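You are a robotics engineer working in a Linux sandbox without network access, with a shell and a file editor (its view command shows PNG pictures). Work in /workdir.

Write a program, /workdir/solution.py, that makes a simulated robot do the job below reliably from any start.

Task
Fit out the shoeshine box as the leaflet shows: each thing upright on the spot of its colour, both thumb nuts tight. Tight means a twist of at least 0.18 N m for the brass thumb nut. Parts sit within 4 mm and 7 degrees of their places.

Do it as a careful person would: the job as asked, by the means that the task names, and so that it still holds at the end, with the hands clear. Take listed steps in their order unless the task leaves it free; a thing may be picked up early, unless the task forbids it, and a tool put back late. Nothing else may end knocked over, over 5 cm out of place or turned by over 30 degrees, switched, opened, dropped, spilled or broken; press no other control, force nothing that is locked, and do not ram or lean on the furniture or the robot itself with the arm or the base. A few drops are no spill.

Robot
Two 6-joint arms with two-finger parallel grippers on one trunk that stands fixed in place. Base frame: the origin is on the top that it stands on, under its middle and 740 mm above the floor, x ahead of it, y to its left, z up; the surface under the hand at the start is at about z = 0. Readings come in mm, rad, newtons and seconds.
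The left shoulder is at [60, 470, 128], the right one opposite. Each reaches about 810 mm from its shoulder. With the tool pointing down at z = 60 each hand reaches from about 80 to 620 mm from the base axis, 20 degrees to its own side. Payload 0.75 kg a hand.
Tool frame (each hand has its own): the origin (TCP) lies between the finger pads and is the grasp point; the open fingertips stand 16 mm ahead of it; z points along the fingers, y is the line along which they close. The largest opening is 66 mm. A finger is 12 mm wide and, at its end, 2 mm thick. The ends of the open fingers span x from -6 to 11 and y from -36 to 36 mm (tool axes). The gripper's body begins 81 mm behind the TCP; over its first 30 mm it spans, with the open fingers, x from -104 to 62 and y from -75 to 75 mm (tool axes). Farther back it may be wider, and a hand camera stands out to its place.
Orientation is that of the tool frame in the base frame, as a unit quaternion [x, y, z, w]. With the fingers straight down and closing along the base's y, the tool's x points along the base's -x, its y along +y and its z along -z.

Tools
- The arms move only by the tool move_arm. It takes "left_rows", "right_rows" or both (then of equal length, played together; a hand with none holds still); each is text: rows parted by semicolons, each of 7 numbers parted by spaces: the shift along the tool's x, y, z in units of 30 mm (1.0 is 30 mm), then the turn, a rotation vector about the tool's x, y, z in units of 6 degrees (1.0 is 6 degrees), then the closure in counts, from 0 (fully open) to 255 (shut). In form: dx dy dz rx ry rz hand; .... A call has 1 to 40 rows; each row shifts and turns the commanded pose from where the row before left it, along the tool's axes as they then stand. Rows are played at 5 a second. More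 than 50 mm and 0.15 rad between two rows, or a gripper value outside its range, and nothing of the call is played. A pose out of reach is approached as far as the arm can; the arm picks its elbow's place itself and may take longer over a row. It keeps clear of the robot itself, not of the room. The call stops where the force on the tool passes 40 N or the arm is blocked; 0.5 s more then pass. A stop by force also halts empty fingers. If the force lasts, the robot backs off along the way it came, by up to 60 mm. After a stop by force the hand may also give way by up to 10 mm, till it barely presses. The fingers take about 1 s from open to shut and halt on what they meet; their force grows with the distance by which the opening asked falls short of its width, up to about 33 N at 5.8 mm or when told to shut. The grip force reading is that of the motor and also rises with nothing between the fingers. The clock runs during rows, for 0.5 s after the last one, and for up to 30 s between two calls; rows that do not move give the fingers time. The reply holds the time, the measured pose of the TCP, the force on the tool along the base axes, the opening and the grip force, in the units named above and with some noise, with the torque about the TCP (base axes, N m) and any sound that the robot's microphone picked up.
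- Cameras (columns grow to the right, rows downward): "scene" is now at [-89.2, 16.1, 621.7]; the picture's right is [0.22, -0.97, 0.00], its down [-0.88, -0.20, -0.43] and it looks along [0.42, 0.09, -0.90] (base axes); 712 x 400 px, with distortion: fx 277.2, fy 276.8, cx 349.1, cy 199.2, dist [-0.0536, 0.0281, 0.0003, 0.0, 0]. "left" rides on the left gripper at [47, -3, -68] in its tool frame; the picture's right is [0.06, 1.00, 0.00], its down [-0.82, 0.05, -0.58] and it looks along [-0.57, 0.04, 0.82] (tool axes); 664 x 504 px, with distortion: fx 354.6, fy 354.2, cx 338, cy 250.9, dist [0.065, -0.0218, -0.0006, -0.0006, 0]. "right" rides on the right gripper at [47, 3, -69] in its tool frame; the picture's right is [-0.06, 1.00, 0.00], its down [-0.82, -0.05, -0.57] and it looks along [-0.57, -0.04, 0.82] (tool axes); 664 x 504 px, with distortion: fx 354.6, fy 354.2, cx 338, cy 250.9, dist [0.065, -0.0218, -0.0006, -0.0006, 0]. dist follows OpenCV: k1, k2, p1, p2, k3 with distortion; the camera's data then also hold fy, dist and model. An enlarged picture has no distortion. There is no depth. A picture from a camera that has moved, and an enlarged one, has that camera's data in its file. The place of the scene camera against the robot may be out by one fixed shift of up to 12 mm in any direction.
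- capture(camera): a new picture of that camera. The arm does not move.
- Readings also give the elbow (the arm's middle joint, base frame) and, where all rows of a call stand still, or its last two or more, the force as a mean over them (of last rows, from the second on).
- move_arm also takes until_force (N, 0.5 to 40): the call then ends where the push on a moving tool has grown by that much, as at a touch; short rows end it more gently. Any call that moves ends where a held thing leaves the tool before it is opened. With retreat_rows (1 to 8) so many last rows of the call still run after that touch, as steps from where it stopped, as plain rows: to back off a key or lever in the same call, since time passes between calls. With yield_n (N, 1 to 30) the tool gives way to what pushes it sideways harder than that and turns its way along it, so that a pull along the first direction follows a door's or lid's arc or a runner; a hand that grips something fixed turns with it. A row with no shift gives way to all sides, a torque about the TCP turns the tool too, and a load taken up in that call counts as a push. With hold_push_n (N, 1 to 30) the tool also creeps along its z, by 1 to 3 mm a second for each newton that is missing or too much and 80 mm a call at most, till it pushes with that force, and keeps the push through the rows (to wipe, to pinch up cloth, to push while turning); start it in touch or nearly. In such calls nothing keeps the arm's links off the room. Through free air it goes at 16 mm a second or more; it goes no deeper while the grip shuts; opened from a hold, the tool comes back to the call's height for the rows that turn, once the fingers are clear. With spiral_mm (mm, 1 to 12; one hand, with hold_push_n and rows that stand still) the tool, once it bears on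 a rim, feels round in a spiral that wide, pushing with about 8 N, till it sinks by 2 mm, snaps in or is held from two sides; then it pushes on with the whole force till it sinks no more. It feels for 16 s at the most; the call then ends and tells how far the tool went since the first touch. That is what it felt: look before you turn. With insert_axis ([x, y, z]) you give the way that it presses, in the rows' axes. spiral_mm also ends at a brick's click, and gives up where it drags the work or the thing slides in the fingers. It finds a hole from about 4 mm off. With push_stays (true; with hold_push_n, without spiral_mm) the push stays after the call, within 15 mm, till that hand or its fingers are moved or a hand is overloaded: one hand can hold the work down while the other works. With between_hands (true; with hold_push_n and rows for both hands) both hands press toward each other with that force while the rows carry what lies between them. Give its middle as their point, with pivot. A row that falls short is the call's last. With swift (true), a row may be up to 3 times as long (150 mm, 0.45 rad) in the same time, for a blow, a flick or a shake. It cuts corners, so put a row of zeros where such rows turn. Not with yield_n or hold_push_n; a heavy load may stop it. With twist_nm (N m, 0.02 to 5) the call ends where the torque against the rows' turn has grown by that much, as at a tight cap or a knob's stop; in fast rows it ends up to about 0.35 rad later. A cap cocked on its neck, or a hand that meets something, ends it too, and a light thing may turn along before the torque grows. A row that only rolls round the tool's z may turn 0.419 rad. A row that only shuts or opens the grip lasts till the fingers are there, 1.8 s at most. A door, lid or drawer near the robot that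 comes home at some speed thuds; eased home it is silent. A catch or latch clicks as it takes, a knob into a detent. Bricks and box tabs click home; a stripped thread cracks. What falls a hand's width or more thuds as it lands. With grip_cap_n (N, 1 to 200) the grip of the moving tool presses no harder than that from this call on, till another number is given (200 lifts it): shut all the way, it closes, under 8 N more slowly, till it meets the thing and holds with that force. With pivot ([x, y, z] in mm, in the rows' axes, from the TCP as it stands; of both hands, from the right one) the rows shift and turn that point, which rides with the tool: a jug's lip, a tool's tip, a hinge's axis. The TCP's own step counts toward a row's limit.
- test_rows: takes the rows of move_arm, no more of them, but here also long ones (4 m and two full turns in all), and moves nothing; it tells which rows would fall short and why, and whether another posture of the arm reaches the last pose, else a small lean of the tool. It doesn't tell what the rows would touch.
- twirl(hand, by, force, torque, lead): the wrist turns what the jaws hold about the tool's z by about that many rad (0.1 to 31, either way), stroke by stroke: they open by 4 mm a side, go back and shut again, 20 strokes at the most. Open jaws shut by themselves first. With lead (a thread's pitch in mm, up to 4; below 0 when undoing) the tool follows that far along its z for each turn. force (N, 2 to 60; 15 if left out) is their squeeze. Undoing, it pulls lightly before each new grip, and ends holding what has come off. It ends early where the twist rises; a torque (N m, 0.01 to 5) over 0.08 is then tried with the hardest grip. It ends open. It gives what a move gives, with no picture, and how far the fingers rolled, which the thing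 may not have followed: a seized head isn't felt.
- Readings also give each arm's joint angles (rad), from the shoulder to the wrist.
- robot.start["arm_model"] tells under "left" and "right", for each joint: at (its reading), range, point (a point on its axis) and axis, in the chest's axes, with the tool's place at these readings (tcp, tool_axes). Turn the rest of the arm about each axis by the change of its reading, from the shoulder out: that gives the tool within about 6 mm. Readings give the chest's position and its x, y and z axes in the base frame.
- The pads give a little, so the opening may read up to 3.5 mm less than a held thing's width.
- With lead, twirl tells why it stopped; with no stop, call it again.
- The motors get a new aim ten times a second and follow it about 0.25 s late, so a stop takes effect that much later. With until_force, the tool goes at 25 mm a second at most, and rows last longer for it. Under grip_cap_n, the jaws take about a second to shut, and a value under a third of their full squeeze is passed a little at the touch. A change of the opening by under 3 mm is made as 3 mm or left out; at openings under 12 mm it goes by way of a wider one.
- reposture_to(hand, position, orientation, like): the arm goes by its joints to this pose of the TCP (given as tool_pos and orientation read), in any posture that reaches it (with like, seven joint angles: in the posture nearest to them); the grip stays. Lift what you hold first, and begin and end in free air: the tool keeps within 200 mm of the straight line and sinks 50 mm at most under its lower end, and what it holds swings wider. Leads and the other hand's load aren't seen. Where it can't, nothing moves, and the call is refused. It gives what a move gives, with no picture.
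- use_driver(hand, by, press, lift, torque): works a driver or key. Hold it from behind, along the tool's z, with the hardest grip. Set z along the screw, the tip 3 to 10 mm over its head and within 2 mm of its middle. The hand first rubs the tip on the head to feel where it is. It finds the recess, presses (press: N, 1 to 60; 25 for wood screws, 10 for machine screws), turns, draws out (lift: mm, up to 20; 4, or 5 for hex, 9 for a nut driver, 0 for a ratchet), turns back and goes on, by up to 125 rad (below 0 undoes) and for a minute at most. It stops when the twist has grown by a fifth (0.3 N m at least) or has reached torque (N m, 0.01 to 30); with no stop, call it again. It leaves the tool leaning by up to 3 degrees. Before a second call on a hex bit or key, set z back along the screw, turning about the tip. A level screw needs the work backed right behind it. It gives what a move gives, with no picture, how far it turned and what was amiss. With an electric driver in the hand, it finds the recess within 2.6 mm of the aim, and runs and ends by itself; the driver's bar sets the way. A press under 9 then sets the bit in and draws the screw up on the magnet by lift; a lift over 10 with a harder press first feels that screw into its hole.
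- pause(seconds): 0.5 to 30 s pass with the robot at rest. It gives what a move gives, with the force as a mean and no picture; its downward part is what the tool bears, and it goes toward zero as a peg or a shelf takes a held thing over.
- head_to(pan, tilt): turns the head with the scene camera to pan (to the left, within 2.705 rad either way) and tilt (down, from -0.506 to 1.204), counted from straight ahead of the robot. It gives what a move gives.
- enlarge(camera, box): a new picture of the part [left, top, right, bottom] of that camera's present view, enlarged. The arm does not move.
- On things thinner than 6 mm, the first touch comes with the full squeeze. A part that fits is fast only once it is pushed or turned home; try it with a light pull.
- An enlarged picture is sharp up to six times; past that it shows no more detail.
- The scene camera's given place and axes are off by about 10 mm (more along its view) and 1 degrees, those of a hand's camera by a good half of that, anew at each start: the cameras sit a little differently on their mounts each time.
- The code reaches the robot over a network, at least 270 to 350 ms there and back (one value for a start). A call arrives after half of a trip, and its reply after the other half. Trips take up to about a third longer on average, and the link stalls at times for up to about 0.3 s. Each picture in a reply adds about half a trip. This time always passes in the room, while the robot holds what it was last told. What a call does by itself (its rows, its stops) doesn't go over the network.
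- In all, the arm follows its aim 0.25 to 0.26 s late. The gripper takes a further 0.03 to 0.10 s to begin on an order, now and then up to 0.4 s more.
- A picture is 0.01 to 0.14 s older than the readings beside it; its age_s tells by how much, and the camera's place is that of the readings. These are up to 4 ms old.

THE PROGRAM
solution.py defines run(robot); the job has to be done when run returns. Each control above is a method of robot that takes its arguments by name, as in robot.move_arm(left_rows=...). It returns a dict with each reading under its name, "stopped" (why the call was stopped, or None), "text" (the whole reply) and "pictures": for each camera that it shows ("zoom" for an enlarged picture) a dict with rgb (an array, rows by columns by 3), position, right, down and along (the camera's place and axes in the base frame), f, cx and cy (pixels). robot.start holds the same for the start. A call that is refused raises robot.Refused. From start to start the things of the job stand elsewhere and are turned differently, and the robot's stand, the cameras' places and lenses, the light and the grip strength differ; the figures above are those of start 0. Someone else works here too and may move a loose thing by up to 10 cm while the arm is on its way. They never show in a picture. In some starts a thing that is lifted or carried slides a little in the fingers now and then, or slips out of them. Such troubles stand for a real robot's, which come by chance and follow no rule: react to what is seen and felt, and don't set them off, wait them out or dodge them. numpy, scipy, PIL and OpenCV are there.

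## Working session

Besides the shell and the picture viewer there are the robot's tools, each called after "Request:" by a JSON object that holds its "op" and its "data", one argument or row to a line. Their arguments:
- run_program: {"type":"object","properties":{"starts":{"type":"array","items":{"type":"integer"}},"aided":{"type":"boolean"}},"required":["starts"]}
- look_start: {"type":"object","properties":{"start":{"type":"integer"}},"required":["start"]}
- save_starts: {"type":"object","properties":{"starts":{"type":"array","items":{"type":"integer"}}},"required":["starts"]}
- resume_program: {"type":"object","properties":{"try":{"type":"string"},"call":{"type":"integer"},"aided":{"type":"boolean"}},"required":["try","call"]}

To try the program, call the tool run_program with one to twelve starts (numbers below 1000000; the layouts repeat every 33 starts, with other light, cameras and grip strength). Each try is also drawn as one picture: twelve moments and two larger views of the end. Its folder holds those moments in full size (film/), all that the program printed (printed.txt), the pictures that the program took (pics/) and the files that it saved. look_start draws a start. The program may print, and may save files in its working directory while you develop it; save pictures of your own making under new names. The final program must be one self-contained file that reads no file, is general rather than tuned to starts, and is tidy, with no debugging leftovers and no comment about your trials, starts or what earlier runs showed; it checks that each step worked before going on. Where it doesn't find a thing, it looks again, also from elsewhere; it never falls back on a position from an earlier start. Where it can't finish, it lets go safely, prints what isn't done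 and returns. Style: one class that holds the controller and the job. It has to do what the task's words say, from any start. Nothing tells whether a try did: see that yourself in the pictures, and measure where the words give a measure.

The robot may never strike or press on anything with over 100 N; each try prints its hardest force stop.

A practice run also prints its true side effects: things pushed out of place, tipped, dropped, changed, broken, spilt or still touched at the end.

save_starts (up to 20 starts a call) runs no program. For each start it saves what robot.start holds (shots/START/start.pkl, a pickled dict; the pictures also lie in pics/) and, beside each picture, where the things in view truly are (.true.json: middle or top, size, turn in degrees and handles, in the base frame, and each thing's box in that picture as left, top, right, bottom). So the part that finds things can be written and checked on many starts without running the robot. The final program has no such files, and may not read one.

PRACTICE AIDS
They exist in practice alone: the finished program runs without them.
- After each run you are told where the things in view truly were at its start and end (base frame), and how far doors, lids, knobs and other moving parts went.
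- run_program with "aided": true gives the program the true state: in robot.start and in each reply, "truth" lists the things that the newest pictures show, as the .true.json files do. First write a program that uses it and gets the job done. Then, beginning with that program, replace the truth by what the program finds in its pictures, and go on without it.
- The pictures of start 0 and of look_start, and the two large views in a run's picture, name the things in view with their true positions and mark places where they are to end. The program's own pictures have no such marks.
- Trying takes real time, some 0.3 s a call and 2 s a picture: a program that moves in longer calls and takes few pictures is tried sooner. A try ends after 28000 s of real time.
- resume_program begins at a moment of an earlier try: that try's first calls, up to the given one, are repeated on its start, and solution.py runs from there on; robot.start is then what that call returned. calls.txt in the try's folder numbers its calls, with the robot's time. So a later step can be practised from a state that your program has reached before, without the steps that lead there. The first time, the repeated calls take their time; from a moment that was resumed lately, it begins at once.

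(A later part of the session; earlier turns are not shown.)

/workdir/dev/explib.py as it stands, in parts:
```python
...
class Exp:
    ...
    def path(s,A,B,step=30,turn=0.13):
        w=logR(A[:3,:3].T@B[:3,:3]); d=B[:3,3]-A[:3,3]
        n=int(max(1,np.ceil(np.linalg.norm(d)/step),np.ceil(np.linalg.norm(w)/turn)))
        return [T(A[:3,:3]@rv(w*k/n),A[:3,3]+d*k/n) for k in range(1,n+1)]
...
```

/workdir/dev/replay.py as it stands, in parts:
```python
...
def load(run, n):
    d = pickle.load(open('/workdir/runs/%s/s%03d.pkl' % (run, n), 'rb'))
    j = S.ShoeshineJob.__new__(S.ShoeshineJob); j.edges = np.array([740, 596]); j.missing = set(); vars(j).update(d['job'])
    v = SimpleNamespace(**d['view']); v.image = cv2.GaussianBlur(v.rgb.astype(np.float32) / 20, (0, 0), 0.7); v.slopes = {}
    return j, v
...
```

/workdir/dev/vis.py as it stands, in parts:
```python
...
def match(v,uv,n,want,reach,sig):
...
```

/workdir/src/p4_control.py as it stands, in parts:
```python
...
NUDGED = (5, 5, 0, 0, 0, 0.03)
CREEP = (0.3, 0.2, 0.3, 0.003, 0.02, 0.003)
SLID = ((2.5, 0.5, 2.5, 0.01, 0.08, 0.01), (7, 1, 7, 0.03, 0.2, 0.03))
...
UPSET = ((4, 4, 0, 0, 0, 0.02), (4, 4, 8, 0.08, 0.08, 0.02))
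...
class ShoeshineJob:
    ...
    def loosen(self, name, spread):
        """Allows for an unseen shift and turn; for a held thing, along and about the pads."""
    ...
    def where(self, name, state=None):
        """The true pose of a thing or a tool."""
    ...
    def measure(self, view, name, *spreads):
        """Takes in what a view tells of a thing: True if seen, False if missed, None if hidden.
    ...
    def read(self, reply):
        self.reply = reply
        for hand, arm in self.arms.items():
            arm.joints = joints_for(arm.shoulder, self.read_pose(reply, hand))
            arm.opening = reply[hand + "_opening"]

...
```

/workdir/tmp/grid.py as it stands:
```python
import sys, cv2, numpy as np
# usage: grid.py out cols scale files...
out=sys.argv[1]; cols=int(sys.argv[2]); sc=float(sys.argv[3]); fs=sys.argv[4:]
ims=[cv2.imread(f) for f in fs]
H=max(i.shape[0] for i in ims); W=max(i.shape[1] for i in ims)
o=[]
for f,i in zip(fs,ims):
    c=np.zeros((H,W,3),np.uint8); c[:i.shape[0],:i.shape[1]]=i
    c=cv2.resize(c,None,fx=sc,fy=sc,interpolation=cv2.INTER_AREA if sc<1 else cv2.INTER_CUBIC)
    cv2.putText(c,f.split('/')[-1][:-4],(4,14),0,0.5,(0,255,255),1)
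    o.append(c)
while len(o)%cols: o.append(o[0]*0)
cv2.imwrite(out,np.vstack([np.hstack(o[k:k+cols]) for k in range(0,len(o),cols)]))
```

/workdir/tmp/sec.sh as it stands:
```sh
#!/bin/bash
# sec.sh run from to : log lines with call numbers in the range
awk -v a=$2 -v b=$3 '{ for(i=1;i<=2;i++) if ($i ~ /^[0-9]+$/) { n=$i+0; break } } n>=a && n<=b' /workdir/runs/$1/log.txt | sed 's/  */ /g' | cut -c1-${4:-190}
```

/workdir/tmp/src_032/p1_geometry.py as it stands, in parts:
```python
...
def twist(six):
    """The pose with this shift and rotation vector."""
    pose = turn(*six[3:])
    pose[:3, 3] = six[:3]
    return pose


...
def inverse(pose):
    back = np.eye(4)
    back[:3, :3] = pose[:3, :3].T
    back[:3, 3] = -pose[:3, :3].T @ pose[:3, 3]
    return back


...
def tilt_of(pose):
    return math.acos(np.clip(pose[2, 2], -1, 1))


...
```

View /workdir/tmp/a.jpg

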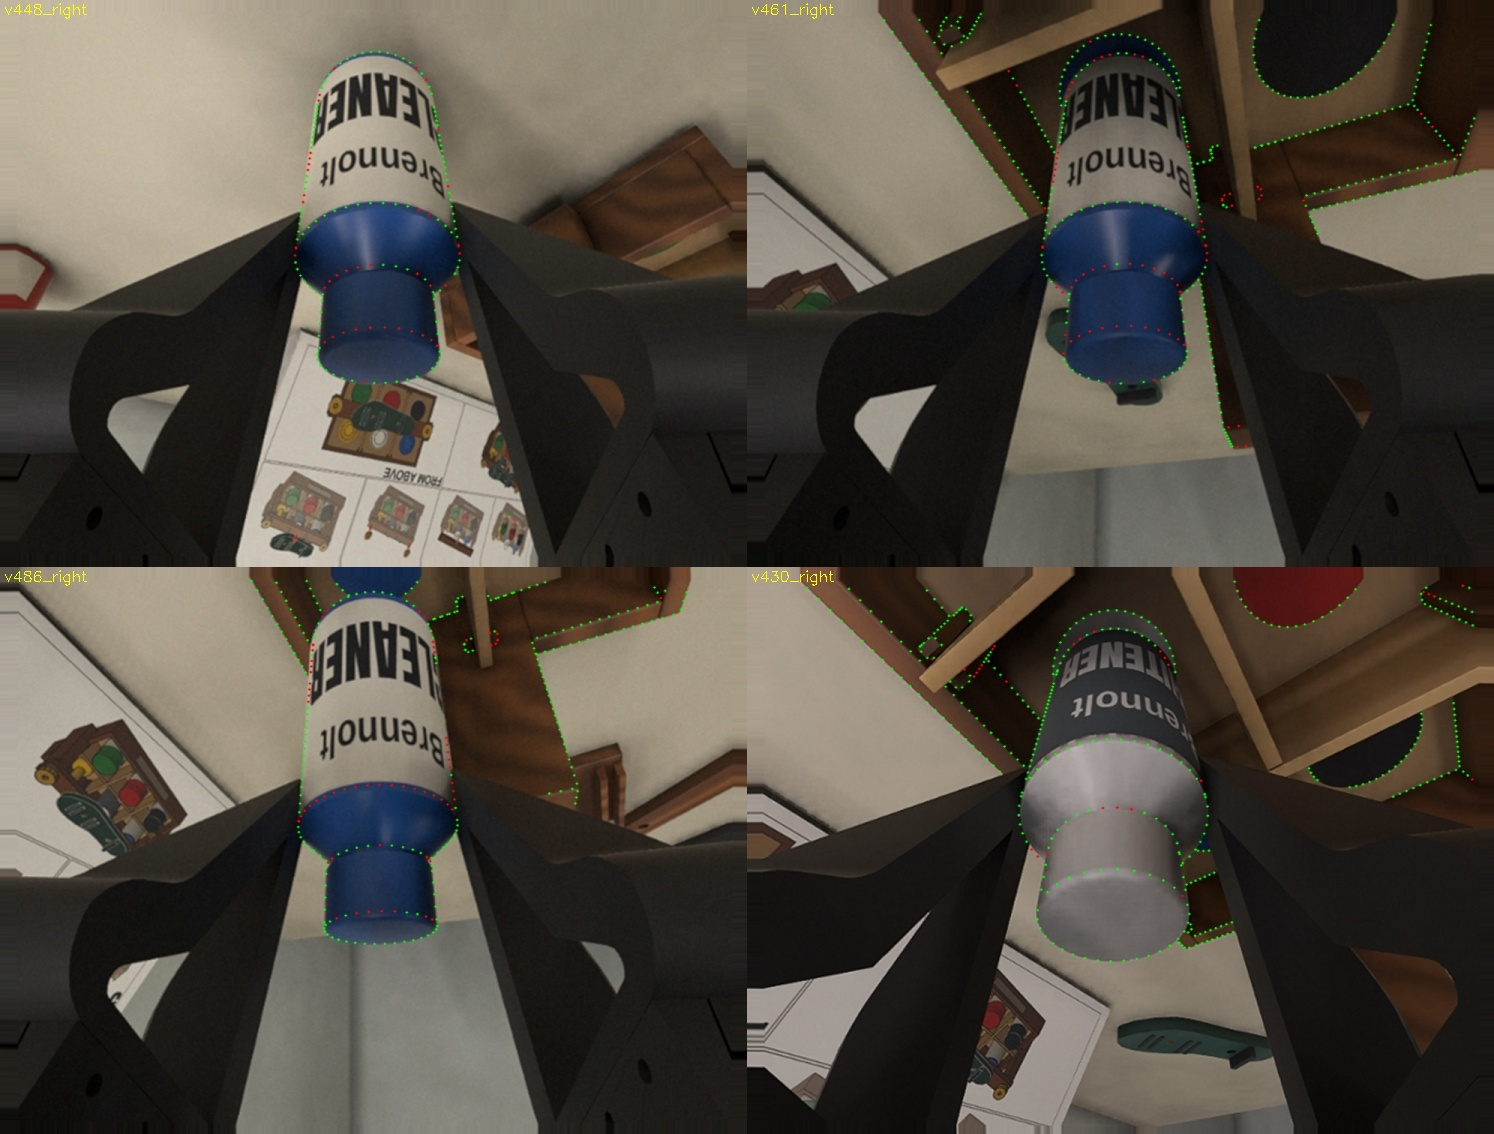

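```bash
cd /workdir; cat > dev/roundstat.py <<'E'
import sys,glob,re; sys.path.insert(0,'/workdir/dev')
from replay import *
import os
rows=[]
for run in sorted(glob.glob('runs/%s_*'%sys.argv[1])):
    r=os.path.basename(run); L=open(run+'/log.txt').read().split('== ')[1:]
    nums=sorted(int(f[-7:-4]) if f[-8]=='s' else int(f[-8:-4]) for f in glob.glob(run+'/s*.pkl'))
    for sec in L:
        m=re.match(r'(\d+) t\d+ PLAN (brush|\w+ bottle|\w+ jar) (\w+) cost \S+ direct (\w+)',sec)
        if not m or 'TROUBLE' in sec: continue
        name,hand=m[2],m[3]
        lines=sec.split('\n'); sees=[(int(l.split()[0]),i) for i,l in enumerate(lines) if ' sees %s:'%name in l and hand in l]
        held=[n for n,i in sees if i+1<len(lines) and 'in hand' in lines[i+1]]
        after=[n for n,i in sees if n>held[-1]]
        if not after: continue
        j0,_=load(r,held[0]); kin=j0.things[name].pose@twist(j0.state[j0.slot[name]])
        nxt=[n for n in nums if n>held[-1]][0]
        j1,v1=load(r,held[-1]); j1.check=None
        j1.loosen(name,CREEP); j1.measure(v1,name,*SLID); app=j1.things[name].pose@twist(j1.state[j1.slot[name]])
        j2,v2=load(r,after[0]); par=j2.things[name].parent
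        before=j2.where(name)
        if par: j2.loosen(par,(0.4,0.4,0,0,0,0.002)); j2.measure(v2,par,NUDGED); before=j2.where(name)
        j2.measure(v2,name,*UPSET); land=(inverse(before)@j2.where(name))[:3,3]
        ch=(inverse(app)@kin)[:3,3]
        # in tool-heading axes
        R=(inverse(app))[:3,:3]; x=R@np.array([1,0,0.]); x[2]=0; x/=np.linalg.norm(x); y=np.cross([0,0,1],x)
        rows.append((name,ch@x,ch@y,land@x,land@y))
        print(r,name,hand,m[4],'lean %.0f'%np.degrees(np.pi-tilt_of(app)),'kin-app %.1f %.1f %.1f'%(ch@x,ch@y,ch[2]),' landed %.1f %.1f'%(land@x,land@y),flush=True)
for k in ('brush','white','blue','jar'):
    A=np.array([r[1:] for r in rows if k in r[0]]); print(k,len(A),'landed mean',A[:,2:].mean(0),'rms',np.sqrt((A[:,2:]**2).mean(0)),' if kinematic: mean',(A[:,2:]-A[:,:2]).mean(0),'rms',np.sqrt(((A[:,2:]-A[:,:2])**2).mean(0)))
E
python dev/roundstat.py 037
```

```text
037_start1 brush right True lean 26 kin-app 0.5 -0.2 -1.6  landed 0.9 -1.1
037_start1 white bottle right True lean 25 kin-app -0.9 -0.1 -0.8  landed 0.1 -0.0
037_start1 blue bottle right True lean 0 kin-app -0.2 -0.2 2.0  landed 1.2 -0.8
037_start1 green jar right True lean 39 kin-app 3.8 -1.3 0.8  landed 3.3 -0.8
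037_start1 green jar left True lean 0 kin-app -0.5 -0.1 5.3  landed -0.9 -1.5
037_start1 red jar right True lean 19 kin-app 0.1 -0.1 -0.2  landed 1.4 0.3
037_start1 black jar right True lean 1 kin-app 0.7 -0.4 -0.2  landed -0.5 0.6
037_start12 brush right True lean 1 kin-app 0.2 -0.1 -1.6  landed 0.2 0.4
037_start12 white bottle right True lean 9 kin-app 0.7 0.3 -0.9  landed 1.8 0.2
037_start12 blue bottle right True lean 25 kin-app 0.1 0.2 -0.7  landed -0.1 0.2
037_start12 green jar right True lean 8 kin-app 1.5 -0.4 0.1  landed 0.3 0.0
037_start12 red jar right True lean 9 kin-app 0.6 1.5 0.0  landed 0.2 0.8
037_start12 black jar right True lean 17 kin-app 1.3 -0.3 -0.1  landed 1.0 0.5
037_start14 brush right True lean 1 kin-app 0.5 -0.3 -1.2  landed 0.9 0.1
037_start14 white bottle right True lean 9 kin-app 2.6 -1.4 -0.6  landed 2.8 -1.5
037_start14 white bottle right True lean 13 kin-app 0.1 -1.0 0.4  landed -0.6 1.3
037_start14 blue bottle right True lean 18 kin-app 2.0 1.0 -0.3  landed 1.6 -0.5
037_start14 green jar right True lean 10 kin-app 2.4 -0.0 1.7  landed 0.9 -0.1
037_start14 red jar right True lean 7 kin-app 5.7 0.9 6.8  landed 3.5 -0.2
037_start14 red jar right True lean 9 kin-app 1.7 1.1 0.8  landed 1.7 0.1
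037_start14 black jar right True lean 20 kin-app 0.6 0.6 1.2  landed 2.2 0.4
037_start16 brush right False lean 0 kin-app -0.1 -0.0 -1.3  landed -0.2 0.1
037_start16 brush left True lean 30 kin-app -1.4 -0.7 -1.6  landed -1.0 -0.1
037_start16 white bottle right True lean 30 kin-app -0.0 1.1 0.4  landed 0.3 -0.0
037_start16 blue bottle right False lean 5 kin-app 5.5 -1.3 3.9  landed 2.0 -0.1
037_start16 blue bottle left True lean 0 kin-app -0.5 -0.6 -0.4  landed -0.4 0.1
037_start16 green jar right True lean 13 kin-app 0.6 -0.3 1.1  landed 1.1 -0.1
037_start16 red jar right True lean 29 kin-app 1.6 1.2 0.2  landed 1.4 0.2
037_start16 black jar right False lean 8 kin-app 2.8 -0.5 1.5  landed 1.0 0.3
037_start16 black jar left True lean 13 kin-app -0.2 -0.6 0.3  landed -1.3 0.8
037_start18 brush right True lean 0 kin-app 0.1 0.2 -0.9  landed 0.9 0.2
037_start18 white bottle right True lean 1 kin-app 0.5 -0.3 -0.5  landed 1.8 -0.4
037_start18 blue bottle right True lean 9 kin-app 0.2 -0.1 -0.3  landed 2.3 -0.6
037_start18 green jar right True lean 1 kin-app 0.0 -0.2 -1.1  landed 0.3 -0.0
037_start18 red jar right True lean 9 kin-app 0.9 0.4 -0.0  landed 1.2 0.1
037_start18 black jar right True lean 19 kin-app 1.0 0.1 0.4  landed 2.4 0.5
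037_start19 brush right False lean 12 kin-app -0.9 0.2 -0.9  landed -0.6 -0.1
037_start19 brush left True lean 22 kin-app -0.8 0.7 -1.0  landed -0.2 0.3
037_start19 white bottle left True lean 0 kin-app 0.2 0.1 -0.7  landed 2.3 0.3
037_start19 blue bottle right False lean 9 kin-app 0.2 0.8 -0.8  landed -0.3 -0.6
037_start19 blue bottle left True lean 1 kin-app 1.3 0.5 -0.5  landed 3.1 0.6
037_start19 green jar right True lean 13 kin-app -0.2 -1.3 -1.0  landed -0.9 -1.8
037_start19 red jar right True lean 29 kin-app 2.6 0.0 0.1  landed -0.4 -0.9
037_start19 black jar right False lean 1 kin-app 0.8 -0.0 0.3  landed -0.0 -0.1
037_start19 black jar left True lean 10 kin-app -2.3 -0.8 0.2  landed -1.6 -0.2
037_start20 brush right True lean 1 kin-app 0.5 0.3 -1.1  landed 1.7 -0.1
037_start20 white bottle right True lean 9 kin-app 0.5 -1.1 -0.7  landed 1.8 -0.5
037_start20 blue bottle right True lean 28 kin-app 2.3 0.5 -0.1  landed 3.2 -0.3
037_start20 blue bottle right True lean 26 kin-app -0.7 -0.6 0.8  landed -1.9 0.1
037_start20 green jar right True lean 15 kin-app 2.0 0.3 1.2  landed 2.2 0.1
037_start20 green jar right True lean 8 kin-app 1.4 0.3 0.1  landed 0.4 0.1
037_start20 red jar right True lean 9 kin-app 0.5 0.1 -0.2  landed 2.1 0.9
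037_start20 black jar right True lean 19 kin-app 2.0 0.3 0.9  landed 2.8 0.4
037_start22 brush right True lean 1 kin-app 0.2 -0.1 -1.6  landed 0.8 -0.1
037_start22 white bottle right True lean 18 kin-app 1.7 -1.1 -1.5  landed 3.1 -1.2
037_start22 blue bottle right True lean 29 kin-app 0.3 0.0 -0.6  landed 0.3 0.2
037_start22 green jar right True lean 6 kin-app 6.7 -0.4 2.7  landed 4.8 0.6
037_start22 green jar right True lean 15 kin-app 1.3 -0.4 0.9  landed 1.6 -0.1
037_start22 red jar right True lean 17 kin-app 1.2 -0.9 -1.1  landed 2.0 -0.3
037_start22 black jar right True lean 19 kin-app 1.0 -0.4 0.0  landed 2.1 0.2
037_start23 brush right True lean 0 kin-app 0.4 0.3 -0.7  landed 0.3 1.2
037_start23 white bottle left True lean 30 kin-app -0.6 0.5 -0.1  landed -0.2 0.5
037_start23 blue bottle right True lean 17 kin-app 2.5 1.6 -0.7  landed 4.3 0.4
037_start23 blue bottle right True lean 26 kin-app 4.0 1.2 0.2  landed 5.2 1.0
037_start23 blue bottle left True lean 10 kin-app -0.2 -1.1 0.2  landed 0.2 0.7
037_start23 green jar right True lean 8 kin-app 2.1 -0.4 0.4  landed 1.1 -1.1
037_start23 red jar right True lean 1 kin-app 1.8 0.1 1.1  landed 1.4 0.1
037_start23 black jar right True lean 9 kin-app 0.6 1.5 -0.5  landed 1.8 0.6
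037_start25 brush right True lean 1 kin-app 0.6 0.5 -1.9  landed 0.4 1.0
037_start25 white bottle right True lean 20 kin-app -0.4 0.8 -0.9  landed -0.1 -0.1
037_start25 blue bottle right True lean 30 kin-app -0.8 0.3 -0.2  landed -1.3 0.5
037_start25 green jar right True lean 13 kin-app -0.1 -0.4 0.3  landed 0.4 0.2
037_start25 red jar right True lean 9 kin-app 0.6 0.4 0.3  landed 0.4 0.4
037_start25 black jar right True lean 26 kin-app -0.8 0.4 0.1  landed -1.4 0.2
037_start30 brush right True lean 1 kin-app 0.6 0.5 -2.0  landed -0.1 -0.1
037_start30 white bottle right True lean 1 kin-app 0.0 0.3 -1.1  landed 2.1 0.2
037_start30 blue bottle right True lean 1 kin-app -0.5 -0.4 -1.1  landed 1.1 -0.7
037_start30 green jar right True lean 13 kin-app 0.8 -0.1 -0.5  landed 0.2 0.4
037_start30 red jar right True lean 0 kin-app 0.6 -0.6 0.1  landed 0.8 0.3
037_start30 black jar right True lean 13 kin-app 0.2 0.1 -0.7  landed 0.6 0.6
brush 13 landed mean [0.31 0.13] rms [0.78 0.54]  if kinematic: mean [0.27 0.02] rms [0.56 0.5 ]
white 12 landed mean [ 1.26 -0.1 ] rms [1.77 0.73]  if kinematic: mean [0.9  0.05] rms [1.19 0.79]
blue 16 landed mean [1.28 0.01] rms [2.31 0.53]  if kinematic: mean [ 0.31 -0.12] rms [1.41 0.89]
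jar 39 landed mean [1.01 0.06] rms [1.71 0.59]  if kinematic: mean [-0.2   0.08] rms [1.08 0.67]
```

```bash
cd /workdir; tmp/sec.sh 037_start18 478 505 230; echo; tmp/sec.sh 037_start23 546 570 230; echo; tmp/sec.sh 037_start14 832 880 230
```

```text
 478 right sees red jar: True 0.90 n58 s2.1 [-0.1 1.2 0.6 | -0.0 -0.0 0.0] // 0.90 n58 s2.1 [-0.1 1.2 0.6 | -0.0 -0.0 -0.0] OFF -6.4 0.9 -0.1
 480 right sees red jar: True 0.91 n76 s3.6 [0.2 -1.0 1.2 | -0.0 -0.1 0.0] OFF -6.2 -0.1 0.7
 482 align 5.3/1.5(2) 0.7/0.3(2)
 486 lower True 0.7/22.9(2) 0.1/10.1(2) 0.3/4.8(2) 0.5/1.3(2) 0.5/-0.1(3) f [-1.1, -0.3, 2.8]
 487 opening 0.0 -> 43.9 force 32.9
 489 right sees red jar: True 0.75 n88 s0.8 // 0.83 n71 s2.1 [-0.8 7.7 -1.1 | 8.5 1.5 0.0] // 0.73 n72 s1.0 [-0.7 7.7 -0.9 | 8.9 1.6 -0.2] OFF -6.6 3.2 -0.5
TROUBLE 489 the red jar has turned in the fingers
RECOVER 489
SET ASIDE 489
PRESENT 491
 493 scene sees right fingers: None 
 493 scene sees red jar: True 0.97 n48 s2.3 [1.6 -6.3 3.6 | -7.8 -2.5 -0.3] OFF -4.9 -0.8 1.8
 494 right sees red jar: True 0.86 n86 s4.7 [-0.4 0.2 -1.6 | 0.3 0.8 0.4] OFF -5.7 -1.0 0.5
 496 right sees red jar: True 0.75 n88 s1.3 // 0.77 n71 s1.8 [-1.3 6.6 -1.2 | 7.6 1.6 -0.0] // 0.77 n70 s0.8 [-1.3 6.6 -1.1 | 7.6 1.5 0.1] OFF -6.2 -0.0 0.1
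 in hand [0.2 -0.7 40.2 | -0.6 1.1 105.0] opening 43.9
 497 align 0.7/-1.5(2)
 498 lower True 0.7/6.5(2) 0.6/1.8(2) f [0.3, 0.7, 1.7]
 499 right sees red jar: True 0.76 n90 s0.4 // 0.79 n71 s1.9 [-1.3 6.7 -1.0 | 7.8 1.7 -0.0] // 0.74 n73 s0.8 [-1.1 6.8 -0.9 | 8.0 1.4 -0.2] OFF -5.6 0.3 0.4
 in hand [0.2 -0.7 40.2 | -0.3 0.8 105.0] opening 43.9
 500 align 0.6/0.1(1)
 500 lower True 0.6/1.8(1) f [-0.3, -0.1, 1.2]
 501 opening 52.6 -> 53.8 force 0.0
 505 scene sees box: True 0.95 n956 s0.7 OFF -5.2 -0.8 -0.6 yaw -0.1
== 505 t1193 PLAN red jar right cost 0.8 direct True grasp [-0.2 0.8 58.0 | -137.8 105.7 11.7]

 546 right sees green jar: True 0.77 n62 s4.1 [-0.6 -0.8 1.5 | -0.1 0.0 0.0] // 0.79 n62 s4.1 [-0.6 -0.8 1.5 | -0.1 0.0 -0.0] OFF -1.4 1.9 0.9
 548 align 4.8/3.3(2) 0.6/0.2(2)
 552 lower True 0.6/22.8(2) 1.4/11.1(2) 0.7/4.8(2) 0.6/2.3(4) 0.7/-0.1(2) f [-0.1, -0.6, 2.5]
 553 opening 0.0 -> 44.3 force 20.4
 555 right sees green jar: True 0.65 n84 s1.7 [1.5 1.2 -0.6 | 1.2 -1.6 -0.0] // 0.70 n69 s2.1 [5.1 6.7 -1.8 | 7.1 -5.0 -0.0] // 0.72 n67 s1.0 [5.1 6.7 -1.8 | 7.1 -5.0 -0.1] OFF 0.5 4.7 -0.9
TROUBLE 555 the green jar has turned in the fingers
RECOVER 555
SET ASIDE 555
PRESENT 557
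 559 scene sees right fingers: None 
 559 scene sees green jar: True 0.93 n57 s2.4 [-3.4 -6.2 4.5 | -7.3 3.7 0.3] OFF -0.7 2.8 2.0
 560 right sees green jar: False 0.77 n79 s5.5 [0.0 0.7 -2.3 | 0.3 0.3 -0.8] OFF -0.6 2.4 2.4
 562 right sees green jar: True 0.73 n84 s3.7 [-0.3 0.6 -1.7 | 0.8 0.1 0.8] // 0.76 n68 s2.2 [3.9 6.5 -3.2 | 7.3 -4.2 0.1] // 0.74 n64 s0.9 [3.7 6.6 -3.1 | 7.6 -4.1 -0.2] OFF -0.6 1.8 0.8
 in hand [-0.5 -0.3 40.9 | 0.2 1.3 58.9] opening 44.3
 563 align 0.5/1.3(1)
 565 lower True 0.5/9.3(1) 0.3/3.0(1) 0.4/1.8(1) f [1.0, 1.2, 1.2]
 566 right sees green jar: True 0.67 n81 s0.6 // 0.74 n68 s1.9 [4.2 6.0 -2.1 | 6.0 -4.0 0.0] // 0.74 n66 s0.9 [4.3 5.8 -1.6 | 6.3 -4.6 -0.0] OFF 0.9 4.7 -1.6
 in hand [-1.6 -1.7 43.6 | -3.3 8.1 58.7] opening 44.3
 567 align 0.8/-1.0(2)
 567 lower True 0.8/0.7(2) f [0.5, -0.3, 2.2]
 568 opening 52.6 -> 53.2 force 0.2

 832 right sees nut 1: True 0.93 n54 s1.0 OFF -2.7 -0.7 0.3
 833 align 0.9/0.3(2)
 837 lower True 0.9/20.3(2) 0.5/9.0(2) 0.4/3.4(3) 0.5/1.7(2) 0.7/-0.6(2) f [1.2, -0.9, 2.4]
 838 opening 0.0 -> 28.6 force 32.7
 840 right sees nut 1: True 0.62 n61 s2.8 [-0.0 0.2 -2.9 | -0.4 -1.8 -0.0] // 0.60 n59 s2.2 [2.4 0.3 -3.0 | -0.7 -10.5 0.0] // 0.54 n63 s1.1 [-2.0 -0.0 -3.0 | -1.5 7.0 -0.0] OFF -3.5 -0.6 0.8
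 in hand [2.1 -0.1 8.2 | 0.3 27.3 -0.1] opening 26.9
 843 right sees nut 1: False 0.29 n59 s1.7 [-0.5 0.3 -0.3 | 0.0 0.4 -0.0] // 0.28 n74 s2.2 [2.4 -0.1 -3.0 | 1.0 -9.0 0.0] // 0.38 n88 s4.2 [13.1 -1.5 6.0 | -2.6 -41.9 0.2] OFF -4.4 -3.7 2.0
TROUBLE 843 the nut 1 has turned in the fingers
RECOVER 843
SET ASIDE 843
PRESENT 845
 847 scene sees right fingers: None 
 847 scene sees nut 1: False 0.34 n26 s3.9 [6.1 -0.1 1.2 | 0.4 10.7 0.1] // 0.35 n40 s1.8 [5.5 0.4 -7.7 | 0.8 10.8 0.1] OFF -5.6 -4.4 0.7
 849 scene sees right fingers: None 
 849 scene sees nut 1: None OFF -2.9 4.0 0.0
 851 right sees nut 1: False 0.18 n76 s2.6 [6.5 -0.2 -7.2 | 0.2 -7.4 0.0] // 0.25 n79 s2.9 [6.7 0.1 -2.4 | -0.3 -23.7 -0.1] // 0.29 n93 s3.2 [10.0 0.0 6.8 | -0.9 -39.2 -0.1] OFF -3.9 -3.4 2.9
PRESENT 851
 853 scene sees right fingers: None 
 853 scene sees nut 1: False 0.27 n38 s2.6 [5.3 0.3 -7.6 | 1.0 6.6 0.0] // 0.24 n35 s1.8 [4.5 -1.0 -8.8 | -1.6 10.0 -0.3] // 0.57 n19 s2.0 [14.6 -0.3 -0.9 | -0.6 -58.3 -0.0] OFF -5.9 -4.4 0.6
 855 scene sees right fingers: None 
 855 scene sees nut 1: False 0.28 n25 s3.2 [7.9 0.3 -5.4 | 0.9 -29.4 -0.0] // 0.61 n11 s3.8 [8.5 0.2 2.2 | 1.1 -53.8 -0.0] OFF -2.8 3.8 0.3
 858 right sees nut 1: False 0.37 n72 s2.8 [7.6 0.2 -3.4 | -0.4 -26.5 -0.0] // 0.40 n78 s2.4 [4.2 0.1 -6.1 | 1.4 -23.1 0.1] // 0.30 n76 s2.0 [5.0 -0.5 -4.4 | -2.3 -26.8 -0.0] OFF -5.8 -0.6 4.3
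PRESENT 858
 860 scene sees right fingers: None 
 860 scene sees nut 1: None OFF -5.0 -4.0 1.4
 862 scene sees right fingers: None 
 862 scene sees nut 1: False 0.31 n38 s2.9 [3.2 -1.1 -9.1 | -3.7 12.0 -0.0] // 0.34 n36 s1.8 [3.5 -0.7 -8.8 | -3.4 6.1 -0.1] OFF -2.5 3.2 1.8
 864 right sees nut 1: True 0.07 n78 s0.9 // 0.11 n80 s0.6 [1.0 -0.5 -1.3 | 0.6 0.7 0.1] // 0.96 n80 s3.7 [10.6 -0.2 0.6 | -0.2 -59.0 -0.0] OFF -3.9 0.3 -0.2
 868 lower True 0.0/39.5(2) 3.2/29.0(2) 1.8/16.7(1) 0.5/5.0(1) 0.4/0.5(1) f [-0.3, 1.4, 1.0]
 869 opening 37.5 -> 37.8 force 0.1
 873 scene seeks nut 1: 0.39@152,-84
 874 scene sees nut 1: True 0.94 n65 s0.9 OFF -4.3 -0.7 0.0
== 874 t2062 PLAN nut 1 right cost 0.6 direct True grasp [1.4 5.4 19.8 | -109.6 142.8 0.0]
 876 right sees nut 1: True 0.98 n56 s0.2 OFF -4.0 -0.5 0.0
 878 right sees nut 1: True 0.88 n75 s0.3 // 0.89 n75 s0.2 [-0.1 0.2 -0.1 | -0.0 -0.0 -0.0] OFF -4.1 -0.3 0.0
 880 align 4.2/2.1(2) 0.9/-0.3(1)
```

```bash
cd /workdir; python tmp/grid.py tmp/a.jpg 3 0.62 runs/037_start18/v489_right.jpg runs/037_start23/v555_right.jpg runs/037_start23/v566_right.jpg runs/037_start14/v840_right.jpg runs/037_start14/v843_right.jpg runs/037_start14/v864_right.jpg; tmp/sec.sh 037_start14 826 833 230
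```

```text
 826 left sees box: True 0.78 n266 s1.0 // 0.77 n266 s0.2 [0.4 -0.4 -0.0 | -0.0 0.0 0.0] OFF -3.7 0.0 -0.7 yaw 0.7
 826 left sees nut 2: True 0.99 n60 s1.8 [0.1 0.2 -0.0 | -0.0 0.0 -0.0] OFF -4.2 0.2 0.3
DONE nut 2 [0.1 0.0 0.6 | 0.1 -0.1 105.0]
== 827 t1930 PLAN nut 1 right cost 6.3 direct False grasp [12.1 0.0 18.8 | -0.0 -154.2 -0.0]
 830 right sees nut 1: True 1.00 n39 s0.3 OFF -3.1 -0.4 0.0
 832 right sees nut 1: True 0.93 n54 s1.0 OFF -2.7 -0.7 0.3
 833 align 0.9/0.3(2)
```

View /workdir/tmp/a.jpg

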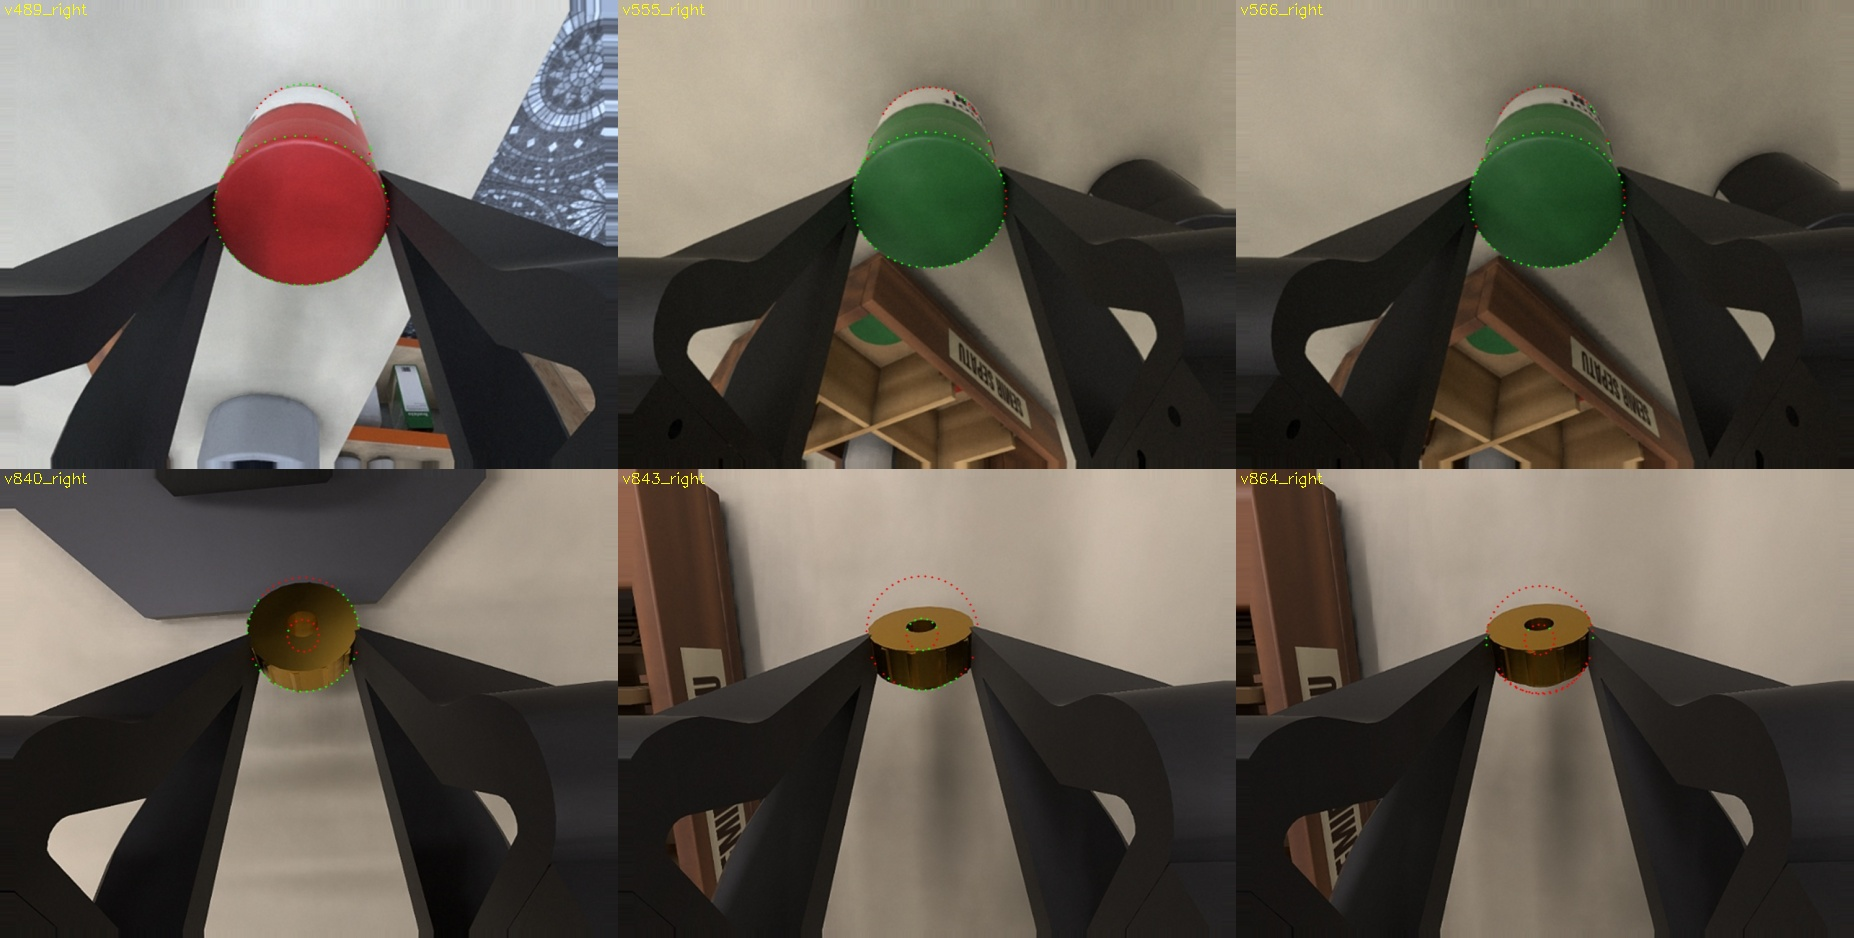

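```bash
cd /workdir; tmp/sec.sh 037_start18 60 150 200 | grep -v "sees box" | head -100
```

```text
 60 align 1.3/3.0(0) 0.9/-0.9(1)
 62 left sees long divider: True 1.00 n230 s1.0 OFF -4.0 -0.7 -0.2 yaw 0.1
 in hand [0.2 0.0 24.1 | -0.1 -19.3 -0.2] opening 4.0
 63 scene sees long divider: True 0.97 n206 s2.7 [-0.2 0.2 0.3 | 0.2 0.3 -0.1] OFF -4.3 -0.3 0.1 yaw 0.2
 65 shuffle 1.0/8.0 f [-1.8, 2.4, 1.4]
 66 left sees long divider: True 1.00 n233 s1.0 OFF -5.2 -0.7 0.5 yaw -0.7
 in hand [0.3 0.0 24.0 | -0.1 -19.4 -0.1] opening 4.0
 67 scene sees long divider: True 0.99 n214 s1.8 [-0.1 0.1 0.1 | 0.2 0.1 -0.0] OFF -5.2 -0.6 0.4 yaw -0.7
 69 left sees long divider: True 0.99 n227 s0.9 OFF -5.2 -0.1 0.5 yaw -0.1
 in hand [0.2 0.0 24.1 | -0.1 -19.3 -0.0] opening 4.0
 70 scene sees long divider: True 0.97 n213 s3.4 [-0.2 0.3 0.4 | 0.1 0.1 -0.0] OFF -5.2 0.1 -0.2 yaw -0.1
 74 align 3.7/6.0(1) 1.2/1.3(-2) 0.9/4.4(-0) 0.6/1.9(-0)
 75 left sees long divider: True 1.00 n231 s1.2 OFF -5.4 -0.0 0.6 yaw -0.6
 in hand [0.3 0.0 24.0 | -0.1 -19.4 -0.1] opening 4.0
 76 scene sees long divider: True 0.96 n213 s2.0 [-0.0 0.1 0.2 | 0.2 0.1 -0.0] OFF -5.3 0.0 0.6 yaw -0.6
 78 shuffle 0.4/6.4 f [-2.2, 4.9, -0.6]
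 79 left sees long divider: True 1.00 n229 s1.0 OFF -5.0 -0.7 0.7 yaw -0.6
 in hand [0.2 0.0 24.1 | -0.1 -19.4 -0.1] opening 4.0
 80 scene sees long divider: True 0.95 n211 s1.8 [-0.1 0.2 0.1 | 0.2 0.1 -0.0] OFF -5.0 -0.6 0.8 yaw -0.7
 82 left sees long divider: True 0.99 n230 s0.9 OFF -5.4 -0.0 0.1 yaw 0.0
 in hand [0.2 0.0 24.1 | -0.1 -19.3 -0.0] opening 4.0
 83 scene sees long divider: True 0.97 n214 s2.6 [-0.1 0.2 0.3 | 0.2 0.1 -0.0] OFF -5.4 0.1 0.3 yaw -0.0
 87 align 2.7/4.0(1) 1.8/0.6(2) 0.6/3.8(1) 0.8/3.6(0)
 88 left sees long divider: True 1.00 n228 s1.1 OFF -4.7 -0.5 0.8 yaw -0.5
 in hand [0.2 0.0 24.1 | -0.1 -19.3 -0.1] opening 4.0
 89 scene sees long divider: True 0.95 n184 s1.5 [-0.1 0.1 0.0 | 0.1 0.1 -0.0] OFF -4.7 -0.4 0.8 yaw -0.5
 91 shuffle 1.1/6.4 f [0.0, -0.4, 0.9]
 92 left sees long divider: True 1.00 n226 s0.9 OFF -5.2 -0.0 -0.3 yaw -0.4
 in hand [0.2 0.0 24.1 | -0.1 -19.3 -0.1] opening 4.0
 93 scene sees long divider: True 1.00 n212 s1.7 [-0.2 0.1 0.1 | 0.1 0.1 -0.0] OFF -5.1 0.1 0.9 yaw -0.4
 95 left sees long divider: True 0.99 n229 s1.0 OFF -5.2 -0.1 0.2 yaw -0.7
 in hand [0.2 0.0 24.1 | -0.1 -19.3 -0.0] opening 4.0
 96 scene sees long divider: True 0.97 n213 s3.1 [-0.2 0.2 0.4 | 0.2 0.1 -0.0] OFF -5.1 0.1 0.5 yaw -0.7
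 101 align 3.0/3.2(1) 1.4/4.5(0) 2.0/0.6(-2) 1.2/6.2(0) 0.3/2.8(1)
 102 left sees long divider: True 1.00 n228 s1.2 OFF -5.3 -0.2 0.4 yaw -0.6
 in hand [0.3 0.0 24.0 | -0.0 -19.3 -0.1] opening 4.0
 103 scene sees long divider: True 0.95 n214 s1.6 [0.0 0.1 0.0 | 0.2 0.0 -0.0] OFF -5.2 -0.2 0.3 yaw -0.6
 105 shuffle 1.4/4.3 f [-0.4, 0.5, -0.2]
 106 left sees long divider: True 0.99 n232 s1.4 OFF -5.1 -0.4 -0.1 yaw -0.6
 in hand [0.3 0.0 24.2 | -0.1 -20.4 -0.1] opening 4.0
 107 scene sees long divider: True 0.98 n200 s1.7 [-0.2 0.1 0.1 | 0.1 0.1 -0.0] OFF -5.1 -0.2 -0.0 yaw -0.6
 109 left sees long divider: True 1.00 n234 s0.9 OFF -4.9 0.0 0.5 yaw -0.7
 in hand [0.3 0.0 24.1 | -0.1 -20.4 -0.1] opening 4.0
 110 scene sees long divider: True 0.96 n213 s2.3 [-0.1 0.2 0.2 | 0.2 0.1 -0.0] OFF -4.8 0.0 -0.3 yaw -0.7
 113 align 2.4/5.2(1) 1.5/0.9(-1) 0.8/1.6(-1)
 114 left sees long divider: True 0.99 n232 s1.2 OFF -4.7 -0.1 -0.0 yaw -0.5
 in hand [0.2 0.0 24.1 | -0.1 -20.3 -0.0] opening 4.0
 115 scene sees long divider: True 0.96 n215 s2.0 [-0.2 0.2 0.2 | 0.2 0.1 -0.0] OFF -4.6 -0.0 0.1 yaw -0.5
 117 shuffle 0.9/6.3 f [-0.8, 1.6, -0.3]
 118 left sees long divider: True 0.99 n231 s1.1 OFF -4.6 -1.2 0.4 yaw -0.3
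 in hand [0.2 0.0 24.1 | -0.0 -20.3 -0.1] opening 4.0
 119 scene sees long divider: True 0.95 n207 s1.8 [-0.2 0.2 0.2 | 0.1 0.1 -0.0] OFF -4.6 -1.0 0.6 yaw -0.3
 121 left sees long divider: True 0.99 n232 s1.1 OFF -5.4 -0.7 0.4 yaw -0.7
 in hand [0.2 0.0 24.1 | -0.0 -20.3 0.0] opening 4.0
 122 scene sees long divider: True 0.96 n212 s2.8 [-0.2 0.2 0.3 | 0.2 0.1 -0.0] OFF -5.3 -0.5 0.5 yaw -0.7
 124 align 3.9/4.8(0) 0.3/1.9(-1)
TROUBLE 124 the long divider does not go in
RECOVER 124
SET ASIDE 124
PRESENT 126
 128 scene sees left fingers: None 
 128 scene sees long divider: True 0.91 n160 s1.8 [1.0 -0.7 -0.2 | -1.0 0.1 0.2] OFF -3.4 -0.2 0.0 yaw 0.2
 129 left sees long divider: True 0.89 n226 s3.2 [-0.8 0.4 -0.2 | 0.7 -0.1 -0.1] OFF -2.9 -0.5 -0.5 yaw 0.1
 131 left sees long divider: True 0.99 n228 s0.5 OFF -4.9 -1.0 0.2 yaw 0.1
 in hand [0.1 0.1 24.3 | 0.1 -20.3 -0.0] opening 4.0
 132 scene sees long divider: True 0.94 n205 s1.9 [-0.4 0.1 0.3 | 0.1 0.1 -0.0] OFF -4.9 -0.6 0.4 yaw 0.0
 134 align 1.2/5.7(1) 0.3/0.5(2)
 136 left sees long divider: True 1.00 n233 s0.8 OFF -4.5 -1.3 0.3 yaw 0.2
 in hand [0.2 0.1 24.1 | 0.1 -20.4 -0.0] opening 4.0
 137 scene sees long divider: True 0.97 n212 s1.8 [-0.1 0.2 0.1 | 0.2 0.1 -0.0] OFF -5.5 -0.2 0.3 yaw 0.2
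 139 shuffle 0.8/-2.6 f [2.1, -3.7, 1.0]
 140 left sees long divider: True 0.99 n229 s1.2 OFF -4.8 -0.5 0.2 yaw -0.6
 in hand [0.1 0.0 24.1 | 0.1 -19.5 -0.1] opening 4.0
 141 scene sees long divider: True 0.96 n202 s1.5 OFF -4.7 -0.4 0.1 yaw -0.6
 142 shuffle 1.6/5.8 f [0.0, 1.0, 3.4]
 144 lower True 1.6/7.8(3) 1.3/1.4(4) 1.5/0.0(6) f [-0.4, 1.4, 6.2]
 145 opening 13.0 -> 13.9 force 0.0
== 148 t360 PLAN long divider right cost 0.2 direct True grasp [11.4 -0.0 38.8 | -180.0 0.0 0.0]
 150 right sees long divider: True 0.81 n165 s0.9 // 0.81 n165 s0.9 [-0.3 -0.0 -0.1 | 0.1 -0.0 -0.2] OFF -5.6 -0.1 0.9 yaw -0.7
```

```bash
cd /workdir; cat > dev/shufstat.py <<'E'
import sys,glob,re
for run in sorted(glob.glob('runs/%s_*'%sys.argv[1])):
    for sec in open(run+'/log.txt').read().split('== ')[1:]:
        m=re.match(r'(\d+) t\d+ PLAN (long divider|short divider \d|bar|footrest|nut \d) (\w+) cost (\S+) direct (True)',sec)
        if not m or m[2][:3]=='nut' and len(sys.argv)<3: continue
        s=re.findall(r'shuffle (\S+)|(align)',sec.split('RECOVER')[0])
        out=''.join(' '+a if a else ' |' for a,b in s)
        print(run[9:],m[2],m[3][0],out[4:],'TROUBLE' if 'TROUBLE' in sec else '')
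E
python dev/shufstat.py 037 | sort -k2,3 -s
```

```text
start14 bar l  1.3/0.1 1.1/5.0 
start16 bar l  0.7/-4.0 0.4/2.0 
start19 bar l  1.2/4.5 | 0.4/4.0 | 1.0/1.2 0.9/4.6 
start23 bar l  0.2/-0.7 1.1/5.6 
start25 bar l  0.5/0.3 0.8/4.0 
start1 bar r  1.2/-1.2 1.0/8.6 
start12 bar r  0.8/0.7 1.2/4.8 
start18 bar r  1.0/-2.0 0.5/1.5 
start20 bar r  1.1/3.1 0.7/3.8 
start22 bar r  0.7/3.6 | 0.6/-4.6 0.5/-1.3 
start30 bar r  1.2/1.0 0.7/7.0 
start12 footrest l  1.3/5.5 | 0.8/1.2 1.0/0.6 
start14 footrest l  1.9/6.8 | 0.2/-0.0 0.8/5.1 
start16 footrest l  0.7/2.0 0.8/5.9 
start18 footrest l  2.0/2.3 0.9/5.4 
start19 footrest l  0.6/2.2 0.6/3.5 
start22 footrest l  1.2/2.4 1.7/2.7 
start23 footrest l  0.6/2.8 1.1/5.1 
start25 footrest l  0.9/3.0 0.8/3.9 
start1 footrest r  0.7/2.4 0.5/5.1 
start20 footrest r  0.5/3.7 | 0.8/-4.0 0.8/-1.4 
start30 footrest r  0.9/4.1 | 0.5/-1.5 0.5/-0.6 
start1 long divider l  1.5/-3.6 0.5/0.9 
start12 long divider l  0.7/8.9 | 0.9/0.3 1.1/7.4 
start14 long divider l  1.0/3.9 | 0.6/2.8 1.6/7.6 
start16 long divider l  1.0/8.1 | 1.0/4.7 | 0.8/4.7 | 0.9/6.8 | 0.5/-4.1 0.5/2.7 
start18 long divider l  1.0/8.0 | 0.4/6.4 | 1.1/6.4 | 1.4/4.3 | 0.9/6.3 | TROUBLE
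start18 long divider r  1.6/3.8 | 0.8/0.1 1.0/3.0 
start19 long divider l  0.9/-2.3 0.7/0.3 
start20 long divider l  1.2/-1.8 1.1/2.4 
start22 long divider l  0.7/3.2 | 0.3/7.2 | 1.2/7.1 | 0.8/5.3 | 0.4/0.9 0.9/7.7 
start23 long divider l  0.8/-1.0 1.0/6.3 
start25 long divider l  1.3/4.6 | 0.9/3.2 1.2/11.5 
start30 long divider l  0.8/4.8 | 1.1/-1.8 1.2/7.5 
start31 long divider l  0.7/-0.4 0.8/1.9 
start1 short divider 1 r  0.3/5.9 | 1.2/2.2 1.8/7.5 | 0.5/3.6 2.5/5.8 | 2.1/-0.4 1.2/-0.8 1.6/0.8 3.1/5.2 
start1 short divider 2 l  1.1/3.2 1.6/5.4 | 2.2/2.1 1.0/3.8 | 0.2/4.6 | 1.1/1.4 0.7/2.1 | 1.7/-3.4 1.3/-3.2 1.0/-6.3 0.6/0.8 
start12 short divider 1 r  0.6/5.0 | 0.8/7.7 | 1.6/-1.7 1.9/3.0 TROUBLE
start12 short divider 2 l  1.6/2.2 1.5/3.6 1.2/2.0 2.2/7.7 
start12 short divider 1 r  1.0/2.0 0.5/1.0 0.4/0.8 0.8/3.5 
start14 short divider 2 r  1.4/2.6 1.1/2.1 | 1.1/3.5 0.8/7.5 | 1.8/-1.2 TROUBLE
start14 short divider 1 l  1.3/7.0 | 0.9/-3.4 0.7/-1.5 0.5/-0.1 0.8/1.8 
start14 short divider 2 r  1.2/0.9 2.2/1.9 1.4/2.6 1.1/2.7 
start16 short divider 1 l  1.8/3.0 1.1/2.3 0.8/7.0 | 0.8/0.1 0.7/0.1 0.8/0.4 1.7/5.5 
start16 short divider 2 l  0.8/0.1 0.3/0.3 0.7/1.0 0.8/3.1 
start18 short divider 1 r  1.3/1.0 1.1/2.3 0.7/2.4 0.5/3.2 
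start18 short divider 2 l  1.3/5.5 | 1.1/2.4 0.7/2.4 0.3/2.5 1.1/4.4 
start19 short divider 1 l  2.0/-1.6 0.4/-2.2 0.4/-0.8 1.0/1.7 
start19 short divider 2 l  2.9/-3.2 0.7/0.3 0.5/0.4 1.0/1.0 
start20 short divider 2 r  0.5/0.8 1.6/1.3 1.8/1.1 2.8/5.6 
start20 short divider 1 l  1.0/3.9 | 0.9/0.1 0.7/2.4 0.4/3.1 1.0/7.5 
start22 short divider 1 r  1.6/3.4 2.5/4.4 | 0.9/5.7 | 1.6/3.3 1.4/4.7 | 1.1/-0.2 0.6/0.5 1.0/1.7 1.3/5.1 
start22 short divider 2 l  1.3/-1.4 0.8/-1.1 0.3/-1.4 0.5/0.9 
start23 short divider 2 r  0.6/4.1 1.5/7.6 | 0.8/5.3 | 1.0/4.1 | 0.9/-0.7 2.8/4.6 | 1.6/3.9 | TROUBLE
start23 short divider 1 l  1.3/-0.9 1.0/0.7 0.7/1.5 1.5/4.3 
start23 short divider 2 r  0.6/0.0 0.4/0.4 0.9/2.0 0.5/2.6 
start25 short divider 2 r  0.4/2.6 0.2/1.5 0.5/0.5 1.5/4.4 
start25 short divider 1 l  0.9/2.3 1.4/2.6 1.8/3.6 1.5/4.3 
start30 short divider 2 r  0.2/0.6 0.4/0.3 0.7/0.3 0.6/3.9 
start30 short divider 1 r  0.9/0.1 1.1/-0.2 0.6/-0.2 1.0/2.2 
start31 short divider 1 l  0.7/-1.7 1.1/-1.7 0.5/-1.3 0.9/-1.2 
```

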